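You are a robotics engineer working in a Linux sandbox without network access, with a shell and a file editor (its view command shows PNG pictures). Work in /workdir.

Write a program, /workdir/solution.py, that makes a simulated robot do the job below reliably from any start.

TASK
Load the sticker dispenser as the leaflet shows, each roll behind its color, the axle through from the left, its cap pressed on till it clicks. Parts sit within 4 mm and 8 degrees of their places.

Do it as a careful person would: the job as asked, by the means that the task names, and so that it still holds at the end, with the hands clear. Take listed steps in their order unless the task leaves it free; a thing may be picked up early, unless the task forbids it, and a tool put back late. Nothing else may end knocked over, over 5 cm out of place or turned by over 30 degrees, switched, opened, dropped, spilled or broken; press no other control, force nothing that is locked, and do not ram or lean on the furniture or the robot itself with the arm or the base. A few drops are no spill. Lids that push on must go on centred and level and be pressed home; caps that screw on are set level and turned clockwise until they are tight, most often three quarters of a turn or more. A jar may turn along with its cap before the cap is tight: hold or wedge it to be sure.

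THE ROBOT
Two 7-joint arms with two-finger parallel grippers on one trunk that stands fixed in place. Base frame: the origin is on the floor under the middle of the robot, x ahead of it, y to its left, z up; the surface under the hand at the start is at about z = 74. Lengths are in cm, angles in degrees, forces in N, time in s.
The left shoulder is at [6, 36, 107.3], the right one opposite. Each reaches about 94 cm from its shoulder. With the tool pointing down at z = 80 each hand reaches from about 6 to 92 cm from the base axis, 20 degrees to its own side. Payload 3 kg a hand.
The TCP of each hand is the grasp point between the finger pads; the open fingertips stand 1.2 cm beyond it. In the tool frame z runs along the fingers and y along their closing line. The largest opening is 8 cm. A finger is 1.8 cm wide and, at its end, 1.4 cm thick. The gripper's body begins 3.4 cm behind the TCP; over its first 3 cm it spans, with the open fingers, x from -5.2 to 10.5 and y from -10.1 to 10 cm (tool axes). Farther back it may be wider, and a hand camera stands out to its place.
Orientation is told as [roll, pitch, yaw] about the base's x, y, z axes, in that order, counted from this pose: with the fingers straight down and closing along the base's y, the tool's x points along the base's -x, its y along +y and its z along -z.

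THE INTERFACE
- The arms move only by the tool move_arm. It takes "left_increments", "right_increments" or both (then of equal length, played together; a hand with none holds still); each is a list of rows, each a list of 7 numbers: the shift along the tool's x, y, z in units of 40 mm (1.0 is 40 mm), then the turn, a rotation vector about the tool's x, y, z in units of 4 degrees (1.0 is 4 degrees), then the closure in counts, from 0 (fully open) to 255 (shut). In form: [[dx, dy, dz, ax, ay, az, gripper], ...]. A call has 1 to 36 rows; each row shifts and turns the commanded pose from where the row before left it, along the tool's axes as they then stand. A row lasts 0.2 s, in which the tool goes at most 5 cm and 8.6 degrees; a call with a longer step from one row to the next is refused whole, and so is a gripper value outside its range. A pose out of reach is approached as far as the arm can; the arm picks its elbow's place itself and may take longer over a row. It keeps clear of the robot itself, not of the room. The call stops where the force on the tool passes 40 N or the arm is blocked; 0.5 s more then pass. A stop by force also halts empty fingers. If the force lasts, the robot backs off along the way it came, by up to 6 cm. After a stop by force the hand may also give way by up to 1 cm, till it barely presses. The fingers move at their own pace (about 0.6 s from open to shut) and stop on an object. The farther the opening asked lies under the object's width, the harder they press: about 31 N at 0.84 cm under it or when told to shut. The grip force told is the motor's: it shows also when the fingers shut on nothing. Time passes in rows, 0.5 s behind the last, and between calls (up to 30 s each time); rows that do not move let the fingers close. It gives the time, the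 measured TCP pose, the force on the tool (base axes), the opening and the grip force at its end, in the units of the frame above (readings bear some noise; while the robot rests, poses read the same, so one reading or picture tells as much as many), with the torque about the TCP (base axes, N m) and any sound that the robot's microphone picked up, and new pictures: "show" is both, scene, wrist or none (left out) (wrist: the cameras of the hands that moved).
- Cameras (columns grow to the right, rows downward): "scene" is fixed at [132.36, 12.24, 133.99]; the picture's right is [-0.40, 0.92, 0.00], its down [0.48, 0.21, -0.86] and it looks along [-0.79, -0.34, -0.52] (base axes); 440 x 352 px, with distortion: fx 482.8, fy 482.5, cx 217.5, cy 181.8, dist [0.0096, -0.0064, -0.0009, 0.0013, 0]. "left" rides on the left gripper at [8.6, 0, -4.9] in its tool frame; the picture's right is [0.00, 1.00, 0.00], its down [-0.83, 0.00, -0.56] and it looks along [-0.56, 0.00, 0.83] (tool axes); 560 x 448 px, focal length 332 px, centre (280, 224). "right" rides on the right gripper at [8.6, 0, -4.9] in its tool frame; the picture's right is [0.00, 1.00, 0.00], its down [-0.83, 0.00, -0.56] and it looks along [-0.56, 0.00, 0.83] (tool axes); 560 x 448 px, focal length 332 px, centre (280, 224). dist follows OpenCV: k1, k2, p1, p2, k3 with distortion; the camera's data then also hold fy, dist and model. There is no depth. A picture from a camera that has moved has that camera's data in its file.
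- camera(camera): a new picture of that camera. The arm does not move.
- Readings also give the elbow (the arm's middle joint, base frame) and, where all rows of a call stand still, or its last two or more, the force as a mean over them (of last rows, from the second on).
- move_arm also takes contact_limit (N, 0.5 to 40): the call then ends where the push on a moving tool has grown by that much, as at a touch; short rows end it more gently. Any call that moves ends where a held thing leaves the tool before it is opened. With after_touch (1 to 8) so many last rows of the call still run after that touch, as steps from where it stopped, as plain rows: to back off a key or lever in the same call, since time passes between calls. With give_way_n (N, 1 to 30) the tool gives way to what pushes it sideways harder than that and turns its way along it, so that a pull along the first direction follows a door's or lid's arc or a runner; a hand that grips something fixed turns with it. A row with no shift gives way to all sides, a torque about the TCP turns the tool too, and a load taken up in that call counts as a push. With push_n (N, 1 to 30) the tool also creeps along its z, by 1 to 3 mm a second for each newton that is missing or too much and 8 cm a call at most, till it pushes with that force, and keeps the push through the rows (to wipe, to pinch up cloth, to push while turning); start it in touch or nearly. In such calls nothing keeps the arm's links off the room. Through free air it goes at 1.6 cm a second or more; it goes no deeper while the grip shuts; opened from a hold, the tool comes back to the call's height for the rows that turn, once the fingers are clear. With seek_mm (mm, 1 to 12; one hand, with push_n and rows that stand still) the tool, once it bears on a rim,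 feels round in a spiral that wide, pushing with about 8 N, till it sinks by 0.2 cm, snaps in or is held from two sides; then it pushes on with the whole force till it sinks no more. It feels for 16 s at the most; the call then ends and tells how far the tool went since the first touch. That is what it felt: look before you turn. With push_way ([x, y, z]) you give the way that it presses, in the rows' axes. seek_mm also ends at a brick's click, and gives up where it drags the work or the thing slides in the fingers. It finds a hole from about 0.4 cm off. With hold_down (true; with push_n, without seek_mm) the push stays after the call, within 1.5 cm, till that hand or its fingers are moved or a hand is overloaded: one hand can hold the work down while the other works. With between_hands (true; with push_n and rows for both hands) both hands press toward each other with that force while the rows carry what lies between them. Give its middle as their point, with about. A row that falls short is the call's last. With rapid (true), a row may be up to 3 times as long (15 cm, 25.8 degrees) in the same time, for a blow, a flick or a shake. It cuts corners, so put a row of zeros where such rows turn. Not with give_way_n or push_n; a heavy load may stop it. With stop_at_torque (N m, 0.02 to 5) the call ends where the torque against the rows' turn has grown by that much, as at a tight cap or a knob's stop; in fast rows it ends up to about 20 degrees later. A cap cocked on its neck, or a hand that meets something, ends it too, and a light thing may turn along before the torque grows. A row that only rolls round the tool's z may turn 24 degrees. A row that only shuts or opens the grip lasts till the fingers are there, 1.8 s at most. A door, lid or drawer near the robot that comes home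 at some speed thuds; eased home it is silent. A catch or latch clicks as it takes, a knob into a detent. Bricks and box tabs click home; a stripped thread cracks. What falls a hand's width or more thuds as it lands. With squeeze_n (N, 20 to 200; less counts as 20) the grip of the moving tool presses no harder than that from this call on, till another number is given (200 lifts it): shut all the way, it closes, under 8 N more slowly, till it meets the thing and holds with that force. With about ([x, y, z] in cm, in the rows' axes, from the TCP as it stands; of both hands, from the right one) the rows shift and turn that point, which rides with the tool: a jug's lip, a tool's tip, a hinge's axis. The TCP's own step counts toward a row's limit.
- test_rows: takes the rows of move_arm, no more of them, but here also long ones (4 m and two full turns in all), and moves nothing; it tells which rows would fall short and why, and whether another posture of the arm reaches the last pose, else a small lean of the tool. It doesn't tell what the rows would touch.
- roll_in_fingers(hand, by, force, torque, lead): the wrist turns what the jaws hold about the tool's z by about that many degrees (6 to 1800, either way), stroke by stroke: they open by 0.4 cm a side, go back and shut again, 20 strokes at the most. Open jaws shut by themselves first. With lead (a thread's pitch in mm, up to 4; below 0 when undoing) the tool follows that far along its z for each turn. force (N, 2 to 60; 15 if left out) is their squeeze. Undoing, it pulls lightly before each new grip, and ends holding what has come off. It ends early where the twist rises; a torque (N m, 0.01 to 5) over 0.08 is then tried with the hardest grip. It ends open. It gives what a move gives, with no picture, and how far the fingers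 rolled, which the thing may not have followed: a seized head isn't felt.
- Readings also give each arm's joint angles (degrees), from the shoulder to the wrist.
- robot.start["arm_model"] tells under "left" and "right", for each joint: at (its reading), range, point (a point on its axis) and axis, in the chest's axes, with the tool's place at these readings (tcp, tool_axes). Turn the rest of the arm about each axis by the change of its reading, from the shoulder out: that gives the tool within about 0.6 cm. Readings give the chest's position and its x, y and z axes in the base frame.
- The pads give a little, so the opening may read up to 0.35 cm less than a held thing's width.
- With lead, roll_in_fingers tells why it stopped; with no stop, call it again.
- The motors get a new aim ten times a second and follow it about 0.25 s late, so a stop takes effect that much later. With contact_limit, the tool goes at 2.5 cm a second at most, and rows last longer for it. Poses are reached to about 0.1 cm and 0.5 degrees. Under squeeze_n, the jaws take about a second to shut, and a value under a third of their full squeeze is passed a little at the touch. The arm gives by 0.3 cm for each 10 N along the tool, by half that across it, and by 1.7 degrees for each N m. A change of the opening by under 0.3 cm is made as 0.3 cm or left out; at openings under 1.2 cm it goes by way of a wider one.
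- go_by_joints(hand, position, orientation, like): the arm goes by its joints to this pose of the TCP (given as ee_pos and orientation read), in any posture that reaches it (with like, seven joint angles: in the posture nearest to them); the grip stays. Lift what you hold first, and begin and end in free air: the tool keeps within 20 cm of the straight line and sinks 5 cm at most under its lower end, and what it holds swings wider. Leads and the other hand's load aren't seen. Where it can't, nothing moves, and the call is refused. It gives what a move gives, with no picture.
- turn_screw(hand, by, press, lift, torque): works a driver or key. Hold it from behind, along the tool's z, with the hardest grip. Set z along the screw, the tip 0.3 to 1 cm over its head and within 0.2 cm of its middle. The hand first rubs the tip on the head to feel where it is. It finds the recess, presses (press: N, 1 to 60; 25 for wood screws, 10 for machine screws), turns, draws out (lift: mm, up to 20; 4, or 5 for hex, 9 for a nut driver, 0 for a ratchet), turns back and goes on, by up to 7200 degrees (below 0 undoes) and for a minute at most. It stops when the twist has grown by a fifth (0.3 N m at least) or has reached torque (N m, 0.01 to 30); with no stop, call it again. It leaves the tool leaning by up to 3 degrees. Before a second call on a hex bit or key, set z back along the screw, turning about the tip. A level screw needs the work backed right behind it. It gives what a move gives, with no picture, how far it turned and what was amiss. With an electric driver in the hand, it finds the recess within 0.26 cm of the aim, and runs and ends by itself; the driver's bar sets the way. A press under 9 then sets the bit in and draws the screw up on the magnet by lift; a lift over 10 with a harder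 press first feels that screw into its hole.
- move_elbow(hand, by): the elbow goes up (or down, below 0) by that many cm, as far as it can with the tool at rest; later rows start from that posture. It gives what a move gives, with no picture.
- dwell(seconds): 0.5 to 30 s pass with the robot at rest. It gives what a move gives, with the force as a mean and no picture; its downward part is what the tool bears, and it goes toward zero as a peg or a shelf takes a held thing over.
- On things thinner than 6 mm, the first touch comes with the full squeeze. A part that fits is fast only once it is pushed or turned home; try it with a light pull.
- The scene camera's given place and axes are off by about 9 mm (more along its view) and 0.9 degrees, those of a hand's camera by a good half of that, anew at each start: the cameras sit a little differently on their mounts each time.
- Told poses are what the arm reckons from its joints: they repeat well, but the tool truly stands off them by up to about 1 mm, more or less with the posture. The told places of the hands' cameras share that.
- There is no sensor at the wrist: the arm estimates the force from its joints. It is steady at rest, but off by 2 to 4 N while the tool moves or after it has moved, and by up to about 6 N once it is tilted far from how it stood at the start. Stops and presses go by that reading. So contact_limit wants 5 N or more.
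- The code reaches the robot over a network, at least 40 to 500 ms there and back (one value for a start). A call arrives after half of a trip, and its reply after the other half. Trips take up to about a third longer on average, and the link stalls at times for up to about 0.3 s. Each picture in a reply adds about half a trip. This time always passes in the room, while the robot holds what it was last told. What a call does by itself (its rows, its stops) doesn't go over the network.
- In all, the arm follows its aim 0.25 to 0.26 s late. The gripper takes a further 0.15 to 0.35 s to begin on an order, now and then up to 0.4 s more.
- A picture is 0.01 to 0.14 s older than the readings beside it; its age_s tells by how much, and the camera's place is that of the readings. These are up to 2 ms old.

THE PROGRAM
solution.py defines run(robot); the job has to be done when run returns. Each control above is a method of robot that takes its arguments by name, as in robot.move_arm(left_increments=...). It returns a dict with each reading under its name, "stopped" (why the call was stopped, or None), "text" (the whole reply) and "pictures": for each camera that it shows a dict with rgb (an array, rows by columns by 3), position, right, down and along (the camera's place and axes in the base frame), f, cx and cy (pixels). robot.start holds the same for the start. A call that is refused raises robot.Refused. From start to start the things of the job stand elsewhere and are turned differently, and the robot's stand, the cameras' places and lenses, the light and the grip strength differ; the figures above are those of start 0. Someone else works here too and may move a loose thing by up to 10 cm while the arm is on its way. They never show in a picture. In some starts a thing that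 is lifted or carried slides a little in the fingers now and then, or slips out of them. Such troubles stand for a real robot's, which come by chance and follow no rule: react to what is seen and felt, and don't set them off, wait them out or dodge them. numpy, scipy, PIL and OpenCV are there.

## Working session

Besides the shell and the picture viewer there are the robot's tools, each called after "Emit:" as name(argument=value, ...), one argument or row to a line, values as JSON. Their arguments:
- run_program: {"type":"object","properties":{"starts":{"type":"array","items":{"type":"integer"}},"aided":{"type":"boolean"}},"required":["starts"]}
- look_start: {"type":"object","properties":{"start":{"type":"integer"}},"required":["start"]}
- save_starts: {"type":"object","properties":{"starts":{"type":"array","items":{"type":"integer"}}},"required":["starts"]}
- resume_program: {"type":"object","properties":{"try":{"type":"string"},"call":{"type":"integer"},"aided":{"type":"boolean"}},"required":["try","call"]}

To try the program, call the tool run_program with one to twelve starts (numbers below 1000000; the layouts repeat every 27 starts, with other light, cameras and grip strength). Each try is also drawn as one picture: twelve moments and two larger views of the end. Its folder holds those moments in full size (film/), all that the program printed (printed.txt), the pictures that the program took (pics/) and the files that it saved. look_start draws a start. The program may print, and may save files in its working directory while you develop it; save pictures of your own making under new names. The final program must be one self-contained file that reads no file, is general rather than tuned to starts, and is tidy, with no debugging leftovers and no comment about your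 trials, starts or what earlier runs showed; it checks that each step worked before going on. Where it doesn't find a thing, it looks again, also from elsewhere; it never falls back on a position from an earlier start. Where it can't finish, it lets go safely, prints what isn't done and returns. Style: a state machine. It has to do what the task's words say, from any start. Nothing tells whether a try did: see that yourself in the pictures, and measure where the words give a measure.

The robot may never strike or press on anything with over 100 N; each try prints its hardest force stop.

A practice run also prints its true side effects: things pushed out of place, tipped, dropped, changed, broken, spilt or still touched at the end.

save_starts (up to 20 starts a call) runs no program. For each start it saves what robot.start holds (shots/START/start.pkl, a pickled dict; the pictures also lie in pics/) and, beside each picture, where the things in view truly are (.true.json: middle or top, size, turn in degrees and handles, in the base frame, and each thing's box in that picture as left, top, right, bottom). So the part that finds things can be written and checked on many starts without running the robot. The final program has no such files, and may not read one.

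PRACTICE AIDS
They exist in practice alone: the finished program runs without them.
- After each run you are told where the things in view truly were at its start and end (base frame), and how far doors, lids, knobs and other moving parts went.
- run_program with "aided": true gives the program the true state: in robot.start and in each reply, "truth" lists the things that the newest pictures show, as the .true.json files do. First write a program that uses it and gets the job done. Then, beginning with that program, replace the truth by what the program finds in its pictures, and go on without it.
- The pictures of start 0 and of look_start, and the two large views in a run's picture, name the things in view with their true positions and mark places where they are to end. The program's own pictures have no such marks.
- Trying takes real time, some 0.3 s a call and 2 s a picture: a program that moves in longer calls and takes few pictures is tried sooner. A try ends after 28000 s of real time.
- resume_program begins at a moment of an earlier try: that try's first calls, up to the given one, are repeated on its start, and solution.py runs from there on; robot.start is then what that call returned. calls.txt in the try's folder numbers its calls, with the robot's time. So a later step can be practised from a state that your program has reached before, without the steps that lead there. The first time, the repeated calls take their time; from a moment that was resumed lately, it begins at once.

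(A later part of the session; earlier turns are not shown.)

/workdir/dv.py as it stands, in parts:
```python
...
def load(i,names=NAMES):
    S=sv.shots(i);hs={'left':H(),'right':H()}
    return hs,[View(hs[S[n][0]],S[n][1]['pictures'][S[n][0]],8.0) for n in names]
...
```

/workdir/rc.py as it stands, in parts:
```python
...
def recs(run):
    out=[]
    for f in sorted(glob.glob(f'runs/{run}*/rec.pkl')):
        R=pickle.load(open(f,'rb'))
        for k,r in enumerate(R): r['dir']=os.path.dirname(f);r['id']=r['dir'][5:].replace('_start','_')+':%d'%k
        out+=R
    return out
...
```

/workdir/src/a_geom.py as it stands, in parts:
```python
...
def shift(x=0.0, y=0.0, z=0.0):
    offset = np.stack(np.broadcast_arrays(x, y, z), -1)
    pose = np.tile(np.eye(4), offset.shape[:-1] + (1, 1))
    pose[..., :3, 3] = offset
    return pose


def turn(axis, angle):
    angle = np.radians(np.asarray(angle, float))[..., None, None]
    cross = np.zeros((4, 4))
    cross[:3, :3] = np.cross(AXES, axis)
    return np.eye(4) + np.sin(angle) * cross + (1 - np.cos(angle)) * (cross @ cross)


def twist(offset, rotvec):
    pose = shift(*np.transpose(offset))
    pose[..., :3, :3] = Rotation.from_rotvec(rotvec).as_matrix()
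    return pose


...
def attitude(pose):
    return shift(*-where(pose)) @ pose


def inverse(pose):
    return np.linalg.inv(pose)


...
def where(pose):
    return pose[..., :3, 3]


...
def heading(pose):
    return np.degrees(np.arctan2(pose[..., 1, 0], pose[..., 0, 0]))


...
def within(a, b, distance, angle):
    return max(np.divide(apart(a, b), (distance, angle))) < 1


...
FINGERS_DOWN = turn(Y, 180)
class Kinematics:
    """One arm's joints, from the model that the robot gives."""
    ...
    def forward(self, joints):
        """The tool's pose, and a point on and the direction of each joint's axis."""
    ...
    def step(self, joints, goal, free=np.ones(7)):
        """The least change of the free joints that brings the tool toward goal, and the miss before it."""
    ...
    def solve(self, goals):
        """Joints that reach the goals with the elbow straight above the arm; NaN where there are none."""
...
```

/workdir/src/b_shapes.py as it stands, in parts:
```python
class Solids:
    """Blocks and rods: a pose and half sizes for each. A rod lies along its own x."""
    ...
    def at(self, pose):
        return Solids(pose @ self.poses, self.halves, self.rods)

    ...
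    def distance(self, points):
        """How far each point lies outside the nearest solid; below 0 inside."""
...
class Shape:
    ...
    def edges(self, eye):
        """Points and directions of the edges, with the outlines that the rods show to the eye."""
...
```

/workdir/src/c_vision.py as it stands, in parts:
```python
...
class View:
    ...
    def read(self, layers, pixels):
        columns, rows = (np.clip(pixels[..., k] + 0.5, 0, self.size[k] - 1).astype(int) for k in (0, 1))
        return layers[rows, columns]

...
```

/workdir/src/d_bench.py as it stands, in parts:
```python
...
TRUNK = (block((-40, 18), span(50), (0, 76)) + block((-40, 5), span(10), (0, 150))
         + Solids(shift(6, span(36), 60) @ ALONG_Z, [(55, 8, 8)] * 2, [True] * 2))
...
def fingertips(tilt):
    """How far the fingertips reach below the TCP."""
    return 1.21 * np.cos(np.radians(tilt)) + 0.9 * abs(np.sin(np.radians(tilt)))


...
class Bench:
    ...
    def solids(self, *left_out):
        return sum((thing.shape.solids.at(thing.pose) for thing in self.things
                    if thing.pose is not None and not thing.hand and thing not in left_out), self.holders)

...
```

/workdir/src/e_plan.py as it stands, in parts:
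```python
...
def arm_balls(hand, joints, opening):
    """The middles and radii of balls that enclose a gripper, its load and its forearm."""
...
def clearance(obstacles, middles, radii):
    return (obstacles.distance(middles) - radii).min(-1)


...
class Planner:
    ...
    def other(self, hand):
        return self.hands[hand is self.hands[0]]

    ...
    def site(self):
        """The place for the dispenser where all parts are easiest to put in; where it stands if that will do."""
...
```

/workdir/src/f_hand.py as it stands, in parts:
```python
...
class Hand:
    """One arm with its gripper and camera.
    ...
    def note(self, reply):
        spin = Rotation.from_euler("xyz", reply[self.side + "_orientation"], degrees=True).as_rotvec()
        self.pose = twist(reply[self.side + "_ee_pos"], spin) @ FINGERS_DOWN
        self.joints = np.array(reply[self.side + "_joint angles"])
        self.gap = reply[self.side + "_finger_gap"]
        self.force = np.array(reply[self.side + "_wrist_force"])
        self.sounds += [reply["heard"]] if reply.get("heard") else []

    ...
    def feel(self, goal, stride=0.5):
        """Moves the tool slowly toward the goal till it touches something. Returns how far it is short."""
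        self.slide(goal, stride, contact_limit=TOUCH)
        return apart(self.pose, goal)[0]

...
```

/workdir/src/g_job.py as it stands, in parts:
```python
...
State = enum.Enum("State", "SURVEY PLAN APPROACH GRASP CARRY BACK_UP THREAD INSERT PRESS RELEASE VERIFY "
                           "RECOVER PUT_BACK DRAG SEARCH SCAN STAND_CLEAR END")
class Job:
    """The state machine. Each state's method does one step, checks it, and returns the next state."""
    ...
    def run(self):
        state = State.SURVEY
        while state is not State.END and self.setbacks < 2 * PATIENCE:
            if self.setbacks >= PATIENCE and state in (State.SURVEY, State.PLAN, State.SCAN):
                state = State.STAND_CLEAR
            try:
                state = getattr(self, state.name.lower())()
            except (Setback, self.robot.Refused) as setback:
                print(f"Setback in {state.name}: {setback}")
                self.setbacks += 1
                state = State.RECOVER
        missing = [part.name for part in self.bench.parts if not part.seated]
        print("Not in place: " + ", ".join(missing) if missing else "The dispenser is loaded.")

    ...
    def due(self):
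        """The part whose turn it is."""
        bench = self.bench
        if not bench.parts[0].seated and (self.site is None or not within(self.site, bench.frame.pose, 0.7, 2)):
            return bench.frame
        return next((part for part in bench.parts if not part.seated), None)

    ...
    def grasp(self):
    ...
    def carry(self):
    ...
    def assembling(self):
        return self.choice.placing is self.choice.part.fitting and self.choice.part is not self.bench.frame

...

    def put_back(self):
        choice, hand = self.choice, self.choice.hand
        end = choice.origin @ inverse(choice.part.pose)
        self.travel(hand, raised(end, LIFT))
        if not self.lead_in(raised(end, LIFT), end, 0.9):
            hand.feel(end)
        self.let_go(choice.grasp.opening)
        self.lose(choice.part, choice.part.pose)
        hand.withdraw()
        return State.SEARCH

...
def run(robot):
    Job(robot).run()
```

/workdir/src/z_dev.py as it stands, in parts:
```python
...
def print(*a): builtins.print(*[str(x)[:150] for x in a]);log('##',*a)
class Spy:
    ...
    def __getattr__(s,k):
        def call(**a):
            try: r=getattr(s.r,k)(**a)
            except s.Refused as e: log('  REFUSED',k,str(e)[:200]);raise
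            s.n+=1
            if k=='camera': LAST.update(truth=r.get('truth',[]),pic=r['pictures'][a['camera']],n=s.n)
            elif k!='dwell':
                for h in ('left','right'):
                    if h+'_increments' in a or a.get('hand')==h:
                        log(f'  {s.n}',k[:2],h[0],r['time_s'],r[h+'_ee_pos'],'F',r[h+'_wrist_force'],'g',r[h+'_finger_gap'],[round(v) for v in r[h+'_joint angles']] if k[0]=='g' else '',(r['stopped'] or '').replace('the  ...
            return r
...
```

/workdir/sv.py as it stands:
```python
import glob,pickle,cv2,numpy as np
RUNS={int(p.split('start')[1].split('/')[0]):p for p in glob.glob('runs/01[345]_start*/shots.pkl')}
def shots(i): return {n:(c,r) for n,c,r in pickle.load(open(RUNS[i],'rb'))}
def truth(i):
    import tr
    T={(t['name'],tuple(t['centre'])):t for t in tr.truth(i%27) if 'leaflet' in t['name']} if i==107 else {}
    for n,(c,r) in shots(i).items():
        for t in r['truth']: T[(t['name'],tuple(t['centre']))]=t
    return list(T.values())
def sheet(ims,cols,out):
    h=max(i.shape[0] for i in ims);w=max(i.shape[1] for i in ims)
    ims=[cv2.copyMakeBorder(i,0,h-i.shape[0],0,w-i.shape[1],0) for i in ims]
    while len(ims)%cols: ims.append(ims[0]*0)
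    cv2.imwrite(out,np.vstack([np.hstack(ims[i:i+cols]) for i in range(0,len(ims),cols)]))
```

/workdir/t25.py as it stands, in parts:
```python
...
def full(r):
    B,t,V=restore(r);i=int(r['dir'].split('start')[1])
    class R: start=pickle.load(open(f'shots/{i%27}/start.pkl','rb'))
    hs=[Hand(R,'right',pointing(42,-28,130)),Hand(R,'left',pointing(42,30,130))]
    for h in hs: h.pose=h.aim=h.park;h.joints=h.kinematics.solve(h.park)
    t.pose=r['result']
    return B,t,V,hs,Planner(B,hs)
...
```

```bash
cd /workdir && cat t25.py | head -40; cat t11.py | head -80; cat t11.sh; ls; ls shots | head -80 | tr '\n' ' '
```

```text
from rc import *
exec(open('src/f_hand.py').read())
def full(r):
    B,t,V=restore(r);i=int(r['dir'].split('start')[1])
    class R: start=pickle.load(open(f'shots/{i%27}/start.pkl','rb'))
    hs=[Hand(R,'right',pointing(42,-28,130)),Hand(R,'left',pointing(42,30,130))]
    for h in hs: h.pose=h.aim=h.park;h.joints=h.kinematics.solve(h.park)
    t.pose=r['result']
    return B,t,V,hs,Planner(B,hs)
if __name__=='__main__':
    B,t,V,hs,PL=full(recs('023_start141')[25])
    c=PL.choose(t,t.fitting,B.frame.pose[None]);g=lookout(raised(c.pick,HOVER));print(c.pick,g,c.hand.kinematics.solve(g),c.hand.kinematics.solve(c.pick),c.hand.kinematics.low,c.hand.kinematics.high)
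    h=c.hand;h.joints=np.array([41, 6, -3, 129, -6, 40, -137.]);h.pose=h.aim=h.kinematics.forward(h.joints)[0]
    print(len(list(PL.routes(h,g))))
from dv import *
import sys
KEY=['frame','leaflet','green','yellow','red','plate0','plate1','axle','cap','bar']
def setup(i):
    m,P,tc,(lvl,ho,bo,dr,row)=pickle.load(open(f'v/cal_{i}.pkl','rb'));B=Bench();B.level=lvl;B.row=row
    B.holders,B.bounds,B.margins=(Solids(**d) for d in (ho,bo,dr))
    for k,t in zip(KEY,B.things): t.pose=P[k]
    st=sv.shots(i)['sleft'][1];hs=[]
    for side,y in (('left',30),('right',-28)):
        h=H();h.side=side;h.kinematics=Kinematics(st,side);h.park=h.pose=pointing(42,y,130);h.joints=h.kinematics.solve(h.pose);h.gap=8;hs.append(h)
    return B,Planner(B,hs)
if __name__=='__main__':
  for i in map(int,sys.argv[1:]):
    B,PL=setup(i);t0=time.time();s=PL.site();t1=time.time()-t0
    if s is None: print(i,'none');continue
    out=[]
    f0=B.frame.pose;t0=time.time()
    for p in B.in_order:
        if p is B.frame and (s==p.pose).all(): out.append('stay');continue
        cost=PL.ease(p,s[None])[0]
        if p is B.cap:
            c=PL.turning(p)
            if c is None: out.append('NOTURN');continue
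            out.append('T'+c.hand.side[0]+str(where(c.site)[:2].astype(int)));p.pose=c.site@p.rests[1]
        c=PL.choose(p,p.fitting,s[None])
        if c is None: out.append('NONE');continue
        out.append('%s%d:%.1f'%(c.hand.side[0],[g is c.grasp for g in p.fitting.grasps].index(True),cost))
        if p is B.frame: p.pose=s
        else: B.seat(p)
    print(i,'%.0f+%.0fs'%(t1,time.time()-t0),'%.1f'%PL.cost,where(f0)[:2].astype(int),round(heading(f0)),'->',where(s)[:2].astype(int),round(heading(s)),*out,flush=True)
export OMP_NUM_THREADS=1; (python t11.py $(seq 100 113) > /tmp/o1 2>&1 & python t11.py $(seq 114 126) > /tmp/o2 2>&1; wait; cat /tmp/o1 /tmp/o2 | sed 's/  */ /g' | cut -c1-${1:-150})
ba.py
cal1.pkl
dv.py
ed.py
f2.py
f3.py
fitdim.py
fn.sh
frame0.pkl
frame1.pkl
hand.py
kin.py
lay.py
lg.sh
mk.sh
mn.py
old
pads.pkl
par.sh
pics
q.py
q2.py
rc.py
rect.py
runs
shots
solution.py
src
start0
sv.py
svall.sh
t1.py
t10.py
t11.py
t11.sh
t12.py
t13.py
t14.py
t15.py
t16.py
t17.py
t18.py
t19.py
t2.py
t20.py
t21.py
t22.py
t23.py
t24.py
t25.py
t26.py
t27.py
t28.py
t29.py
t3.py
t30.py
t31.py
t32.py
t33.py
t34.py
t35.py
t36.py
t37.py
t38.py
t39.py
t4.py
t40.py
t5.py
t6.py
t7.py
t8.py
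t9.py
tr.py
v
vs.py
0 1 10 11 12 13 14 15 16 17 18 19 2 20 200 201 202 203 204 205 206 207 208 209 21 210 211 212 213 214 215 216 217 218 219 22 23 24 25 26 27 28 29 3 4 5 6 7 8 9 
```

```bash
cd /workdir && grep -l "other arm" runs/*/log.txt; grep -h "other arm\|would meet" runs/*/log.txt | cut -c1-220 | sed -E 's/[-0-9.]+/N/g' | sort | uniq -c | sort -rn | head -20; grep -h "REFUSED" runs/0[23]*/log.txt | cut -c1-200 | sed -E 's/[-0-9.]+/N/g' | sort | uniq -c | sort -rn | head
```

```text
     30   REFUSED go_by_joints it found no way there; nothing moved
```

```bash
cd /workdir && ls runs/034_start416*/ | grep -v png | head; grep -n "THREAD" -A12 runs/034_start416*/log.txt | head -40 | cut -c1-200; cat rc.py | head -40; cat dv.py | head -20; ls runs | tail -5; cat runs/03[5-9]*/printed.txt | cut -c1-400 | head -40
```

```text
calls.txt
film
log.txt
pics
printed.txt
rec.pkl
solution.py
227:THREAD
228-  194 mo l 335.8 [52.96, 0.97, 78.44] F [-0.9, 0.2, -0.9] g 2.11   
229-  195 mo l 336.7 [52.87, 0.89, 78.4] F [-0.6, 0.4, -0.9] g 2.11   
230-  196 mo l 343.6 [63.0, -9.1, 78.43] F [2.4, 3.0, -0.1] g 2.11   
231:## Setback in THREAD: a pose is out of reach
232-RECOVER
233-  197 mo l 344.6 [63.0, -9.1, 78.43] F [2.2, 3.3, 0.2] g 2.11   
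234-  198 mo r 345.5 [75.19, -21.37, 79.0] F [-0.6, 0.6, 0.3] g 2.97   
235-  199 mo r 347.4 [75.21, -21.39, 88.06] F [-0.8, 1.0, -1.2] g 2.97   
236-  200 go r 351.7 [41.94, -28.0, 129.98] F [-0.7, -1.4, 0.7] g 2.97 [12, -31, 1, 115, 0, 96, 12]  
237-  202 mo l 355.7 [52.94, 0.95, 78.37] F [0.1, -0.1, -2.4] g 2.11   
238-  203 mo l 357.6 [52.84, 0.87, 85.42] F [-1.6, 0.2, -1.7] g 2.11   
239-CARRY
240-  204 go l 359.7 [63.9, -9.98, 88.37] F [-1.8, 0.6, -0.1] g 2.11 [37, 46, 2, 77, -2, 57, -5]  
241-HELD 30 carr axle 0.00 err [ 0.12 -0.19 -0.17] yaw -1.9 tilt -0.1/90
242-TRACK 31 carr frame  0.43 moved [-0.02  0.01 -0.  ] [ 0.  0. -0.] err [ 0.12 -0.08 -0.01] yaw 0.0 tilt -0.0/0 
243-  207 mo l 362.4 [63.91, -9.96, 88.41] F [-1.6, 0.5, 0.3] g 2.11   
--
250:THREAD
251-  214 mo l 380.4 [52.98, 0.93, 78.45] F [0.2, 0.8, -1.9] g 2.11   
252-  215 mo l 381.3 [52.92, 0.98, 78.35] F [0.9, 0.6, -1.8] g 2.11   
253-  216 mo l 382.2 [52.83, 0.94, 78.47] F [0.4, 0.4, -2.0] g 2.11   
254-  217 mo l 383.2 [52.98, 0.92, 78.42] F [-0.6, 0.8, -1.9] g 2.11   
255-  218 mo l 389.7 [62.97, -8.93, 78.47] F [-0.7, 4.0, 2.9] g 2.11   
256:## Setback in THREAD: a pose is out of reach
257-RECOVER
258-  219 mo l 390.7 [62.97, -8.93, 78.47] F [-0.7, 3.9, 2.9] g 2.11   
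259-  220 mo r 391.8 [75.22, -21.4, 79.0] F [-0.9, 0.3, -0.5] g 2.97   
260-  221 mo r 393.8 [75.24, -21.4, 88.02] F [0.1, 1.1, -0.6] g 2.97   
261-  222 go r 398.2 [41.95, -27.99, 130.02] F [-1.0, 0.2, -0.4] g 2.97 [12, -31, 0, 115, 0, 96, 12]  
262-  224 mo l 402.2 [52.85, 0.87, 78.22] F [-0.7, -0.8, -2.1] g 2.11   
263-  225 mo l 403.9 [52.85, 0.87, 85.24] F [0.9, 0.5, -1.5] g 2.11   
264-PUT_BACK
265-  226 go l 408.4 [76.3, -3.55, 88.3] F [-0.6, -0.9, -2.3] g 2.11 [24, 58, 4, 58, 11, 57, -158]  
266-  228 mo l 415.2 [76.34, -3.57, 76.52] F [0.6, -2.7, 1.0] g 2.11   
267-  229 mo l 417.0 [76.32, -3.58, 76.49] F [0.3, -1.0, -0.9] g 3.83   
268-  230 mo l 419.4 [76.32, -3.51, 88.4] F [0.0, 0.1, -0.9] g 3.83   
--
306:THREAD
307-  271 mo l 503.7 [53.02, 0.92, 78.34] F [-0.7, 0.4, -1.3] g 2.11   
from dv import *
import glob,sys,os
def recs(run):
    out=[]
    for f in sorted(glob.glob(f'runs/{run}*/rec.pkl')):
        R=pickle.load(open(f,'rb'))
        for k,r in enumerate(R): r['dir']=os.path.dirname(f);r['id']=r['dir'][5:].replace('_start','_')+':%d'%k
        out+=R
    return out
def restore(r):
    B=Bench();B.level=r['level'];B.holders,B.bounds,B.margins=(Solids(**d) for d in r['solids']);hs={}
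    for s,(m,c) in r['hands'].items(): h=hs[s]=H();h.mount.pose=m;h.table_colour=c;h.side=s
    for t,(p,side,seated) in zip(B.things,r['things']):
        t.pose=t.home=p;t.seated=seated
        if seated: B.seat(t)
        if side: t.hand=hs[side];hs[side].load=t
    if len(B.margins.rods)==3:
        m=B.margins+B.bounds[[1]];m.poses[:,2,3]=B.level+.6-40;m.halves[:,2]=40;B.margins=m+block(span(22),(0,20),(-76,.6)).at(B.leaflet.pose)
    V=[View(hs[v['side']],dict(v['pic'],rgb=cv2.imread(r['dir']+'/p%d.png'%v['n'])[...,::-1]),v['gap']) for v in r['views']]
    for v,w in zip(V,r['views']): v.truth=w['truth']
    return B,next(t for t in B.things if t.name==r['name']),V
WORD={'frame':'frame','left plate':'plate','right plate':'plate','axle':'dispenser axle','cap':'cap','guide bar':'bar','leaflet':'leaflet',**{c+' roll':c for c in BAYS}}
def err(t,V):
    T=[x for v in V for x in v.truth if WORD[t.name] in x['name']]
    if t.pose is None or not T: return np.full(3,np.nan),np.nan,np.nan,np.nan
    P=t.placed(V[0])@shift(0,0,3*(t.name=='frame'));x=min(T,key=lambda x:np.linalg.norm(x['centre']-where(P)))
    return P[:3,:3].T@(where(P)-x['centre']),(heading(P)-x['yaw']+45)%90-45,np.degrees(np.arcsin(np.clip(P[2,0],-1,1))),x['tilt']
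def show(r,sc=1,crop=False,pose=None,k=0,pad=14):
    B,t,V=restore(r);t.pose=r['result'] if pose is None else pose;v=V[k]
    if t.pose is None: return (255*v.rgb[::-1,::-1,::-1]**.7).astype(np.uint8)
    im=draw(v,[(t.shape,t.placed(v),B.solids(t))],sc=sc,crop=crop,pad=pad);cv2.putText(im,'%s %.2f'%(r['id'],r['mark']),(4,14),0,.45,(255,255,0),1);return im
if __name__=='__main__':
    ims=[]
    for a in sys.argv[1:]:
        run,ks=a.split(':');R=recs(run.replace('_','_start'))
        for k in ks.split(','): r=R[int(k)];ims+=[show(r,k=j) for j in range(min(int(os.environ.get('NV',1)),len(r['views'])))]
    sheet([cv2.resize(i,(420,336),interpolation=cv2.INTER_AREA) for i in ims],4,'v/a.png')
import sv,pickle,cv2,time
from sv import sheet
for f in ('a_geom','b_shapes','c_vision','d_bench','e_plan'): exec(open(f'src/{f}.py').read())
np.set_printoptions(suppress=True,precision=2,linewidth=200)
class H:
    def __init__(s): s.mount=Body(None,MOUNT,[.5]*3+[.5]*3,s); s.table_colour=None;s.load=None
NAMES=['right0','right1','right2','left0','left1','left2']
def load(i,names=NAMES):
    S=sv.shots(i);hs={'left':H(),'right':H()}
    return hs,[View(hs[S[n][0]],S[n][1]['pictures'][S[n][0]],8.0) for n in names]
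def tposes(i):
    T=sv.truth(i);g=lambda w:[t for t in T if w in t['name']];o={}
    P=lambda t,yaw:shift(*t['centre'])@turn(Z,yaw)
    t=g('frame')[0];o['frame']=shift(0,0,-3)@P(t,t['yaw'])
    for k,t in enumerate(sorted(g('plate'),key=lambda t:t['centre'][0]+t['centre'][1])): o[f'plate{k}']=P(t,t['yaw'])
    u=g('plate')[0]['yaw']
    for c in ('green','yellow','red'): o[c]=P(g(c)[0],u)
    o['axle']=P(g('dispenser axle')[0],u)
    o['cap']=P(g('cap')[0],0)@ALONG_Z
    t=g('bar')[0];o['bar']=P(t,t['yaw'])
034_start420
034_start421
034_start422
034_start433
035_start416
[37.1, 33.6, -0.3, 118.3, 0.5, 28.0, -8.7] [8.6, 52.7, 2.3, 78.9, 12.4, 57.8, -132.4]
['left hand out of reach, approached as far as the arm can: row 29 (row 29: the arm would meet the other arm; short by 0.3 cm and 0.0 degrees)']
[38.4, 53.5, 0.0, 79.6, -0.1, 47.1, -6.4] [8.5, 52.7, 2.3, 78.9, 12.4, 57.8, -132.3] [63.01, -9.08, 78.46]
```

```bash
cd /workdir && cat > t41.py <<'E'
from t25 import *
B,t,V,hs,PL=full(recs('034_start416')[31])
R,L=hs
jl=np.array([38.4,53.5,0,79.6,-0.1,47.1,-6.4]);jr=np.array([8.5,52.7,2.3,78.9,12.4,57.8,-132.3])
for h,j in((L,jl),(R,jr)):
    T,p,a=h.kinematics.forward(j);print(T,p)
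ml,rl=arm_balls(L,jl,2.1);mr,rr=arm_balls(R,jr,3)
D=np.linalg.norm(ml[:,None]-mr,axis=-1)-rl[:,None]-rr
for k in np.argsort(D.ravel())[:14]:
    i,j=np.unravel_index(k,D.shape);print(D[i,j].round(1),i-len(rl),j-len(rr),ml[i],rl[i],mr[j],rr[j])
E
python t41.py
```

```text
[[-0.71  0.71 -0.   62.99]
 [ 0.71  0.71  0.   -9.14]
 [ 0.    0.   -1.   78.52]
 [ 0.    0.    0.    1.  ]] [[  6.    36.01 107.31]
 [  6.    36.01 107.31]
 [ 25.91  20.23 126.11]
 [ 29.76  17.19 119.47]
 [ 56.15  -3.73  99.25]
 [ 56.15  -3.73  99.25]
 [ 63.01  -9.17  88.52]]
[[  0.68  -0.71  -0.18  74.17]
 [ -0.68  -0.71   0.18 -20.39]
 [ -0.26   0.    -0.97  79.06]
 [  0.     0.     0.     1.  ]] [[  6.   -35.99 107.31]
 [  6.   -35.99 107.31]
 [ 30.86 -32.28 126.46]
 [ 35.76 -31.21 119.9 ]
 [ 69.35 -24.73 100.59]
 [ 69.35 -24.73 100.59]
 [ 76.02 -22.23  88.71]]
2.5 -13 -5 [ 63.04  -9.22 104.52] 5.8 [ 62.63 -26.02 104.45] 8.5
2.6 -14 -4 [63.03 -9.21 98.52] 5.8 [ 69.35 -24.73 100.59] 8.5
2.9 -13 -4 [ 63.04  -9.22 104.52] 5.8 [ 69.35 -24.73 100.59] 8.5
3.4 -1 -6 [ 50.86 -10.39  99.24] 8.0 [ 55.91 -27.32 108.31] 8.5
3.5 -14 -5 [63.03 -9.21 98.52] 5.8 [ 62.63 -26.02 104.45] 8.5
3.7 -1 -5 [ 50.86 -10.39  99.24] 8.0 [ 62.63 -26.02 104.45] 8.5
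4.3 -15 -4 [63.02 -9.19 92.52] 5.8 [ 69.35 -24.73 100.59] 8.5
4.7 -12 -12 [ 65.55 -11.7   84.81] 2.9 [ 72.88 -19.09  86.08] 2.9
5.5 -13 -6 [ 63.04  -9.22 104.52] 5.8 [ 55.91 -27.32 108.31] 8.5
5.9 -1 -7 [ 50.86 -10.39  99.24] 8.0 [ 49.19 -28.61 112.18] 8.5
6.3 -15 -5 [63.02 -9.19 92.52] 5.8 [ 62.63 -26.02 104.45] 8.5
6.7 -15 -12 [63.02 -9.19 92.52] 5.8 [ 72.88 -19.09  86.08] 2.9
6.8 -4 -5 [56.15 -3.73 99.25] 8.5 [ 62.63 -26.02 104.45] 8.5
6.9 -1 -4 [ 50.86 -10.39  99.24] 8.0 [ 69.35 -24.73 100.59] 8.5
```

```bash
cd /workdir && ls runs/035_start416/ runs/035_start416/film runs/034_start416/film; ls runs/*416*.png runs/034_start416/*.png | grep -v "/p[0-9]" | head
```

```text
runs/034_start416/film:
00_0s.png
01_50s.png
02_101s.png
03_146s.png
04_208s.png
05_293s.png
06_463s.png
07_640s.png
08_801s.png
09_939s.png
10_1158s.png
11_1330s.png

runs/035_start416/:
calls.txt
film
film.png
printed.txt
solution.py

runs/035_start416/film:
00_0s.png
01_16s.png
02_56s.png
03_76s.png
04_96s.png
05_114s.png
06_146s.png
07_174s.png
08_208s.png
09_246s.png
10_309s.png
11_344s.png
runs/034_start416/film.pngls: cannot access 'runs/*416*.png': No such file or directory
```

```bash
cd /workdir && for r in 025 032 033 034; do for d in runs/${r}_*; do n=$(grep -h "Setback" $d/printed.txt | sed 's/Setback in //' | cut -c1-60 | head -4 | tr '\n' '|'); echo "${d#runs/}: $n"; done; done
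```

```text
025_start149: GRASP: the cap is not in the fingers|
025_start150: 
025_start151: 
025_start152: GRASP: stopped in row 6 (right hand): the held thing left th|
025_start153: CARRY: it found no way there; nothing moved|CARRY: no free way for the right arm|INSERT: the right hand met something on its way|INSERT: the right hand met something on its way|
025_start154: GRASP: stopped in row 4 (left hand): the held thing left the|GRASP: stopped in row 5 (left hand): the held thing left the|
025_start155: RELEASE: stopped (left hand): the force on the tool passed i|
025_start156: 
025_start157: 
025_start158: GRASP: stopped in row 5 (left hand): the held thing left the|INSERT: the axle does not go in|VERIFY: the axle is not to be seen in its place|GRASP: stopped in row 2 (right hand): the held thing left th|
025_start159: CARRY: stopped (right hand): the held thing left the tool; t|
025_start160: 
032_start300: GRASP: stopped in row 5 (right hand): the held thing left th|
032_start301: CARRY: stopped (right hand): the held thing left the tool; t|INSERT: stopped in row 6 (right hand): the held thing left t|
032_start302: 
032_start303: 
032_start304: GRASP: stopped in row 5 (left hand): the held thing left the|GRASP: stopped in row 4 (right hand): the held thing left th|GRASP: stopped in row 5 (left hand): the held thing left the|
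032_start305: 
032_start306: 
032_start307: 
033_start400: 
033_start401: 
033_start402: APPROACH: the frame is not where it should be|
033_start403: 
033_start404: 
033_start405: 
033_start406: GRASP: stopped in row 5 (left hand): the held thing left the|GRASP: stopped in row 6 (left hand): the held thing left the|
033_start407: 
033_start408: GRASP: stopped in row 5 (right hand): the held thing left th|
033_start409: GRASP: stopped in row 5 (left hand): the held thing left the|GRASP: stopped in row 5 (left hand): the held thing left the|
033_start410: 
033_start411: APPROACH: the frame is not where it should be|
034_start412: 
034_start413: 
034_start414: APPROACH: the guide bar is not where it should be|CARRY: there is no free way for the right arm|CARRY: there is no free way for the right arm|PUT_BACK: there is no free way for the right arm|
034_start415: GRASP: stopped in row 4 (left hand): the held thing left the|CARRY: stopped (left hand): the held thing left the tool; th|
034_start416: THREAD: a pose is out of reach|THREAD: a pose is out of reach|THREAD: a pose is out of reach|THREAD: a pose is out of reach|
034_start417: GRASP: the right hand met something on its way|GRASP: stopped in row 1 (right hand): the force on the tool |
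034_start418: GRASP: stopped in row 4 (left hand): the held thing left the|
034_start419: 
034_start420: 
034_start421: 
034_start422: 
034_start433: 
```

```bash
cd /workdir && for r in 033_start402 033_start411 034_start417; do grep -E "TRACK|LOCATE|PLANNED" runs/$r/log.txt | head -4 | cut -c1-230; done; grep -E "guide bar" runs/034_start414/log.txt | head -5 | cut -c1-230; grep -l "APPROACH: the" runs/0[12]*/printed.txt | head -20; python - <<'E'
import pickle
for r,w in (('033_start402','frame'),('033_start411','frame'),('034_start417','frame'),('034_start414','bar')):
    R=pickle.load(open(f'/workdir/runs/{r}/rec.pkl','rb'));last=None
    for x in R:
        for v in x['views']:
            for t in v['truth']:
                if w in t['name']:
                    s=([round(c) for c in t['centre']],round(t['yaw']))
                    if s!=last: print(r,x['state'],s)
                    last=s
E
```

```text
PLANNED frame right  0 [ 54.67 -27.61  76.68] -> [ 52. -24.  74.] 165 6s
TRACK 0 appr frame  0.05 moved [-0.  0.  0.] [0. 0. 0.] err [-1.88 -5.58  0.  ] yaw -2.2 tilt 0.0/0 
LOCATE 1 frame 4 0.60 [0.55, 0.04, 0.6, 0.55, 0.05, [0.65]] err [-0.02  0.01  0.  ] yaw 0.4 tilt 0.0/0 [ 50.59 -25.52  74.  ]
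PLANNED frame right  5 [ 49.19 -25.5   76.68] -> [ 52. -24.  74.] 165 5s
PLANNED frame right  0 [ 62.46 -23.42  76.68] -> [44. -6. 74.] 90 7s
TRACK 0 appr frame  0.06 moved [0. 0. 0.] [ 0.  0. -0.] err [ 3.79 -5.16  0.  ] yaw 2.0 tilt 0.0/0 
LOCATE 1 frame 4 0.61 [0.56, 0.05, 0.61, 0.56, 0.06, [0.64]] err [-0.    0.04  0.  ] yaw -0.1 tilt 0.0/0 [ 57.38 -21.66  74.  ]
PLANNED frame right  3 [ 56.82 -20.38  76.68] -> [42. -6. 74.] -90 6s
PLANNED frame right  9 [ 78.9  -18.97  77.  ] -> [44. -2. 74.] 90 13s
TRACK 0 appr frame  0.50 moved [-0.15  0.03 -0.  ] [-0.  -0.  -0.1] err [-0.07  0.02 -0.  ] yaw -0.6 tilt 0.0/0 
LOCATE 1 frame 4 0.72 [0.67, 0.04, 0.72, 0.67, 0.05, [0.76]] err [-0.04 -0.02  0.  ] yaw -0.0 tilt 0.0/0 [ 88.06 -21.41  74.  ]
PLANNED frame right  9 [ 88.39 -20.05  77.  ] -> [44. -2. 74.] 90 11s
PLANNED guide bar right  5 [83.48 -7.22 75.95] -> [37.99 -6.04 74.  ] -90 0s
TRACK 39 appr guide bar  0.00 moved [ 0. -0.  0.] [0. 0. 0.] err [-0.1   8.67  0.  ] yaw -15.1 tilt 0.0/0 
## Setback in APPROACH: the guide bar is not where it should be
LOCATE 40 guide bar 3 0.64 [0.63, 0.0, 0.64, 0.13, 0.63, 0.13, 0.0, [0.71, 0.64]] err [-0.   -0.05  0.  ] yaw -0.1 tilt 0.0/0 [90.01 -0.25 74.7 ]
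PLANNED guide bar right turn[] 0 [85.02  0.11 75.6 ] -> [ 72. -27.  74.] -30 1s
runs/017_start113/printed.txt
runs/020_start132/printed.txt
runs/022_start140/printed.txt
runs/022_start141/printed.txt
runs/022_start144/printed.txt
runs/023_start149/printed.txt
runs/028_start164/printed.txt
runs/028_start166/printed.txt
033_start402 approach ([51, -26, 77], 89)
033_start402 verify ([52, -24, 77], 165)
033_start411 approach ([57, -22, 77], 24)
033_start411 verify ([42, -6, 77], -90)
034_start417 approach ([78, -20, 77], -13)
034_start417 search ([88, -21, 77], -14)
034_start417 search ([88, -21, 77], -16)
034_start417 search ([87, -21, 77], -17)
034_start417 search ([87, -21, 77], -18)
034_start417 verify ([44, 0, 77], 90)
034_start417 verify ([44, 1, 77], 90)
034_start414 approach ([87, -8, 75], -19)
034_start414 carry ([90, 0, 75], -4)
```

```bash
cd /workdir && cat > mock.py <<'E'
import pickle,sys,time,os,builtins,traceback
for f in ('a_geom','b_shapes','c_vision','d_bench','e_plan','f_hand','g_job'): exec(compile(open(f'src/{f}.py').read(),f'src/{f}.py','exec'))
np.set_printoptions(suppress=True,precision=1,linewidth=200)
KEY=['frame','leaflet','green','yellow','red','plate0','plate1','axle','cap','bar']
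class Mock:
    class Refused(Exception): pass
    def __init__(s,i):
        s.start=pickle.load(open(f'shots/{i%27}/start.pkl','rb'));s.k={h:Kinematics(s.start,h) for h in('left','right')}
        s.j={h:np.array(s.start[h+'_joint angles']) for h in s.k};s.gap={h:8 for h in s.k};s.held={};s.n=0;s.minarm=99;s.hits=[]
    def pose(s,h): return s.k[h].forward(s.j[h])[0]
    def reply(s,text='',stopped=None,heard=None):
        r=dict(text=text,stopped=stopped,heard=heard);s.n+=1
        for h in s.k:
            P=s.pose(h);r.update({h+'_ee_pos':where(P),h+'_orientation':Rotation.from_matrix((P@FINGERS_DOWN)[:3,:3]).as_euler('xyz',degrees=True),h+'_joint angles':s.j[h],h+'_finger_gap':s.gap[h],h+'_wrist_force':[0,0,0]})
        return r
    def dwell(s,seconds): return s.reply()
    def hand(s,h): return next(x for x in s.job.hands if x.side==h)
    def check(s,h,path):
        job=s.job;H=s.hand(h);O=job.planner.other(H);B=job.bench
        m,r=arm_balls(H,path,s.gap[h]);mo,ro=arm_balls(O,s.j[O.side],s.gap[O.side])
        d=(np.linalg.norm(m[:,r>5,None]-mo[ro>5],axis=-1)-r[r>5,None]-ro[ro>5]).min()
        if d<s.minarm: s.minarm,s.minwhere=d,s.state
        sol=sum((t.shape.solids.at(p) for t,p in s.true.items() if t not in [v[0] for v in s.held.values()] and not getattr(t,'seated',0) and not (s.state in('grasp','insert','thread','press','release','back_up','drag','put_back','recover') and t is not B.leaflet and (t is B.frame or not job.choice or t is job.choice.part))),B.bounds+TRUNK)
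        c=clearance(sol,m,r).min()
        if c<-0.5: s.hits.append('%s:%s%.1f'%(s.state,h[0],c))
    def go_by_joints(s,hand,position,orientation,like):
        s.check(hand,np.linspace(s.j[hand],like,12));s.j[hand]=np.array(like);return s.reply()
    def move_arm(s,**a):
        text='';stop=None;job=s.job;heard=None
        for h,k in s.k.items():
            rows=a.get(h+'_increments')
            if not rows: continue
            P0=P=s.pose(h);path=[s.j[h]]
            for r in rows:
                P=P@twist(np.array(r[:3])*4,np.radians(r[3:6])*4)
                if 'contact_limit' in a and P[2,3]<P0[2,3] and P[2,3]-fingertips(np.degrees(np.arccos(-P[2,2]*.9999)))<job.bench.level-.05: stop='as was asked';break
                j=s.j[h]
                for _ in range(6):
                    j,miss=k.step(j,P,np.where(np.arange(7)==2,.2,1));j=np.clip(j,k.low+1,k.high-1)
                    if miss<.01: break
                if miss>.2: text='out of reach';break
                s.j[h]=j;path.append(j)
            s.check(h,np.array(path[::3]+path[-1:]))
            if 'push_n' in a:
                p=next(iter(job.lost));s.true[p]=shift(*(where(P)-where(P0))*(.05 if p is job.bench.frame else .8))@s.true[p]
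            o=8*(1-rows[-1][6]/255);c=job.choice
            if h in s.held:
                p,w,hold=s.held[h]
                if o>w:
                    del s.held[h];s.gap[h]=o;s.true[p]=s.pose(h)@hold
                    if s.state=='release': s.true[p]=c.site@shift(*s.rng.normal(size=2)*.15*(not job.assembling()))@c.placing.seat
            elif o==0 and s.state in('grasp','thread') and c.hand.side==h and s.gap[h]>0:
                s.held[h]=(c.part,c.grasp.width,inverse(s.pose(h))@s.true[c.part]);s.gap[h]=c.grasp.width
            else: s.gap[h]=o
        return s.reply(text,stop,'click' if s.state=='press' else None)
class V:
    def __init__(s,h): s.hand=h
Hand.look=lambda h:V(h)
def trial(i,seed,event,verbose=False,stop=None):
    R=Mock(i);job=R.job=Job(R);B=job.bench;R.rng=rng=np.random.default_rng([i,seed]);out=R.out=[]
    m,P,tc,(lvl,ho,bo,dr,row)=pickle.load(open(f'v/cal_{i}.pkl','rb'));B.level=lvl
    B.holders,B.bounds,B.margins=(Solids(**d) for d in (ho,bo,dr))
    for k,t in zip(KEY,B.things): t.pose=t.home=P[k]
    R.true={t:t.pose for t in B.things}
    def track(t,v):
        for u in (B.plates if t in B.plates else [t]):
            for a in R.true[u]@t.likeness:
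                if within(a,t.pose,1.2,10):
                    R.true[u]=R.true[t];t.pose=R.true[t]=a;return True
        return False
    def locate(t,v,l,sp): t.pose=R.true[t];return .6
    B.track,B.locate,B.is_mistaken,B.regauge,B.sits=track,locate,lambda *a:False,lambda *a:None,lambda *a:True
    def survey():
        for h in job.hands: R.j[h.side]=h.kinematics.solve(h.park);h.note(R.reply());h.aim=h.pose
        job.surveyed=True;return State.PLAN
    job.survey=survey
    if stop: d=job.due;job.due=lambda:(lambda p:None if p and p.name==stop else p)(d())
    globals()['print']=lambda x:out.append(x.replace('Setback in ','!')[:44])
    def wrap(n,f):
        def g():
            R.state=n;event(R,n);r=f();c=job.choice
            if n=='drag': out.append('DRAG')
            if n=='plan' and r is State.APPROACH and (verbose or c.part is B.frame or c.placing is not c.part.fitting): out.append('%s%s %s%d%s'%('' if c.placing is c.part.fitting else 'T',c.part.name[:5],c.hand.side[0],[g is c.grasp for g in c.placing.grasps].index(True),where(c.site)[:2].astype(int)))
            return r
        setattr(job,n,g)
    for st in State:
        if st is not State.END: wrap(st.name.lower(),getattr(job,st.name.lower()))
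    try: job.run()
    except Exception: out.append('CRASH '+traceback.format_exc()[-600:])
    R.ok=job.due() is None and not R.held
    return R
def mover(name):
    def event(R,state):
        job=R.job;B=job.bench
        if state=='approach' and job.choice.part.name==name and not hasattr(R,'moved'):
            p=job.choice.part
            for _ in range(500):
                a=R.rng.uniform(0,360);P=shift(*where(p.pose)+turn(Z,a)[:3,0]*R.rng.uniform(5,10))@turn(Z,R.rng.uniform(-20,20))@attitude(p.pose)
                pts=carry(P,p.shape.edges(X+Y)[0])
                if B.solids(p).distance(pts).min()>1 and B.margins.distance(pts*[1,1,0]).min()>1: break
            else: P=p.pose
            R.true[p]=R.moved=P;R.out.append('moved%s%d'%(where(P)[:2].astype(int),heading(P)))
    return event
if __name__=='__main__':
    name=sys.argv[1];seeds=eval(sys.argv[2])
    for i in map(int,sys.argv[3:]):
        for seed in seeds:
            t=time.time();R=trial(i,seed,mover(name),os.environ.get('V'),os.environ.get('STOP'))
            o=[x for x in R.out if not x.startswith(('The disp','!APPROACH: the'))]
            o=[k+('x%d'%n if n>1 else '') for k,n in ((k,len(list(g))) for k,g in itertools.groupby(o))]
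            builtins.print(i,seed,'ok' if R.ok else 'FAIL','%.0fs'%(time.time()-t),'arm%.1f%s'%(R.minarm,R.minwhere[:3]),*R.hits[:3],'|'.join(o[:int(os.environ.get('N',8))]),flush=True)
E
cat > mc.sh <<'E'
export OMP_NUM_THREADS=1; (python mock.py "$1" "$2" $(seq 100 2 126) > /tmp/m1 2>&1 & python mock.py "$1" "$2" $(seq 101 2 126) > /tmp/m2 2>&1; wait; sort -n /tmp/m1 /tmp/m2 | sed 's/  */ /g' > /tmp/mc; wc -l /tmp/mc)
E
time sh mc.sh none "[0]"; cut -c1-200 /tmp/mc
```

```text
27 /tmp/mc
100 0 FAIL 32s arm13.4rec frame r9[42 -2]x2|!RECOVER: there is no free way for the rightx9|!RECOVER: a pose is out of reachx14|Not in place: green roll, yellow roll, red r
101 0 ok 16s arm2.3pre frame l0[ 42 -10]|Tcap l0[ 57 -27]
102 0 ok 13s arm0.1rel frame r0[ 58 -18]|Tcap r0[51 0]
103 0 ok 10s arm1.3thr frame r0[38 -6]|Tcap r0[ 60 -21]
104 0 ok 13s arm0.6thr frame r3[ 58 -16]|Tcap l0[39 -3]
105 0 ok 14s arm0.5thr frame r0[ 52 -24]|Tcap l0[36 -9]
106 0 ok 14s arm3.6thr frame r0[48 0]|Tcap r0[ 63 -21]
107 0 ok 8s arm2.6thr frame l1[60 4]|Tcap l0[ 69 -12]
108 0 ok 13s arm1.6thr frame r0[46 -6]|Tcap r0[ 57 -24]
109 0 ok 16s arm0.6rel frame r0[ 60 -14]|Tcap l0[45 0]
110 0 ok 13s arm0.7rel frame r0[ 54 -20]|Tcap l0[42 -3]
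111 0 ok 13s arm1.8rel frame r3[ 56 -22]|Tcap l0[39 -6]
112 0 ok 11s arm0.6thr frame r0[ 46 -12]|Tcap r0[ 57 -30]
113 0 ok 12s arm3.0pre frame r9[44 0]|Tcap r0[ 66 -21]
114 0 ok 15s arm1.2thr frame r0[44 -6]|Tcap r0[ 63 -24]
115 0 ok 15s arm0.6thr frame r3[ 54 -20]|Tcap l0[39 -6]
116 0 ok 13s arm3.4rel frame r3[ 58 -18]|Tcap l0[36 -3]
117 0 ok 12s arm3.1pre frame r3[38 -6]|Tcap l0[ 60 -27]
118 0 FAIL 12s arm1.5thr frame l3[ 58 -12]|Tcap l0[36 3]|!RELEASE: a pose is out of reach|!RECOVER: a pose is out of reachx22|Not in place: cap, guide bar
119 0 ok 9s arm1.4rel frame r0[ 68 -16]|Tcap l0[60 6]
120 0 ok 12s arm2.5thr frame r9[44 -2]|Tcap r0[ 63 -18]
121 0 ok 17s arm0.7rel frame r0[ 54 -18]|Tcap l0[42 0]
122 0 ok 14s arm0.4rel frame r0[ 56 -18]|Tcap l0[45 0]
123 0 FAIL 15s arm0.9rel frame r3[ 54 -22]|!THREAD: a pose is out of reachx4|Tcap l0[36 -3]|!RELEASE: a pose is out of reach|!RECOVER: a pose is out of reachx22|Not in place: cap, guide bar
124 0 ok 16s arm3.4thr frame r0[ 58 -18]|Tcap l0[42 0]
125 0 ok 9s arm2.6thr frame r0[46 -8]|Tcap l0[75 -6]
126 0 ok 10s arm3.1pre frame r9[42 4]|Tcap r0[ 69 -12]
real	3m23.136s
user	6m2.483s
sys	0m3.348s
```

```bash
cd /workdir && cat > t42.py <<'E'
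from t25 import *
import re,ast
B,t,V,hs,PL=full(recs('034_start416')[31]);H={'r':hs[0],'l':hs[1]};rows=[]
for d in sorted(glob.glob('runs/02[5-9]_*')+glob.glob('runs/03[0134]_*')):
    if not os.path.exists(d+'/log.txt'): continue
    pos={};J={};st=None;best={}
    for l in open(d+'/log.txt'):
        if re.match('[A-Z_]+$',l.strip()):
            if st in('THREAD','PRESS','INSERT') and l.strip()=='RELEASE' and len(pos)==2 and max(p[2] for p in pos.values())<82:
                b={}
                for s in 'lr':
                    k=H[s].kinematics;P=k.forward(J[s])[0];P[:3,3]=pos[s];j=J[s]
                    for _ in range(12): j,m=k.step(j,P,np.arange(7)!=2)
                    b[s]=arm_balls(H[s],j,2)
                r=b['l'][1];D=np.linalg.norm(b['l'][0][:,None]-b['r'][0],axis=-1)-r[:,None]-r
                G={'W':slice(-15,-12),'F':slice(-9,-3),'H':slice(-3,None)}
                rows.append((d[5:],st,{a+c:D[G[a],G[c]].min() for a in G for c in G}))
            st=l.strip()
        m=re.match(r'\s+\d+ (go|mo) ([lr]) \S+ (\[.*?\]) F \[.*?\] g \S+ (\[.*?\])?',l)
        if m:
            pos[m[2]]=np.array(eval(m[3]))
            if m[1]=='go': J[m[2]]=np.array(eval(m[4]),float)
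print(len(rows))
for k in rows[0][2]: print(k,[(r[0][-3:],r[1][0],round(float(r[2][k]),1)) for r in sorted(rows,key=lambda r:r[2][k])[:6]])
E
python t42.py
```

```text
77
WW [('153', 'I', 3.4), ('152', 'I', 6.2), ('422', 'T', 6.5), ('152', 'P', 8.7), ('422', 'P', 8.8), ('179', 'P', 9.0)]
WF [('158', 'I', -0.1), ('420', 'T', 0.3), ('150', 'I', 0.4), ('401', 'I', 0.7), ('151', 'P', 0.8), ('419', 'T', 0.9)]
WH [('150', 'I', 9.8), ('420', 'T', 9.9), ('158', 'I', 10.0), ('156', 'I', 10.7), ('151', 'P', 10.8), ('419', 'T', 10.9)]
FW [('153', 'I', 6.6), ('153', 'P', 7.7), ('180', 'P', 7.9), ('155', 'I', 8.8), ('400', 'I', 10.2), ('157', 'I', 10.5)]
FF [('155', 'I', 1.6), ('157', 'I', 2.1), ('400', 'I', 2.2), ('409', 'I', 4.8), ('154', 'I', 5.1), ('410', 'I', 5.2)]
FH [('157', 'I', 9.5), ('400', 'I', 10.0), ('155', 'I', 10.3), ('414', 'T', 12.5), ('154', 'P', 12.8), ('417', 'P', 13.4)]
HW [('153', 'I', 3.0), ('180', 'P', 3.6), ('153', 'P', 4.1), ('409', 'I', 4.8), ('405', 'I', 7.5), ('403', 'I', 7.5)]
HF [('409', 'I', 0.7), ('157', 'I', 1.2), ('405', 'P', 1.7), ('405', 'I', 1.8), ('153', 'I', 2.2), ('154', 'P', 2.2)]
HH [('414', 'T', 6.5), ('154', 'P', 6.6), ('405', 'P', 6.7), ('417', 'P', 7.0), ('410', 'P', 7.2), ('403', 'P', 8.2)]
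```

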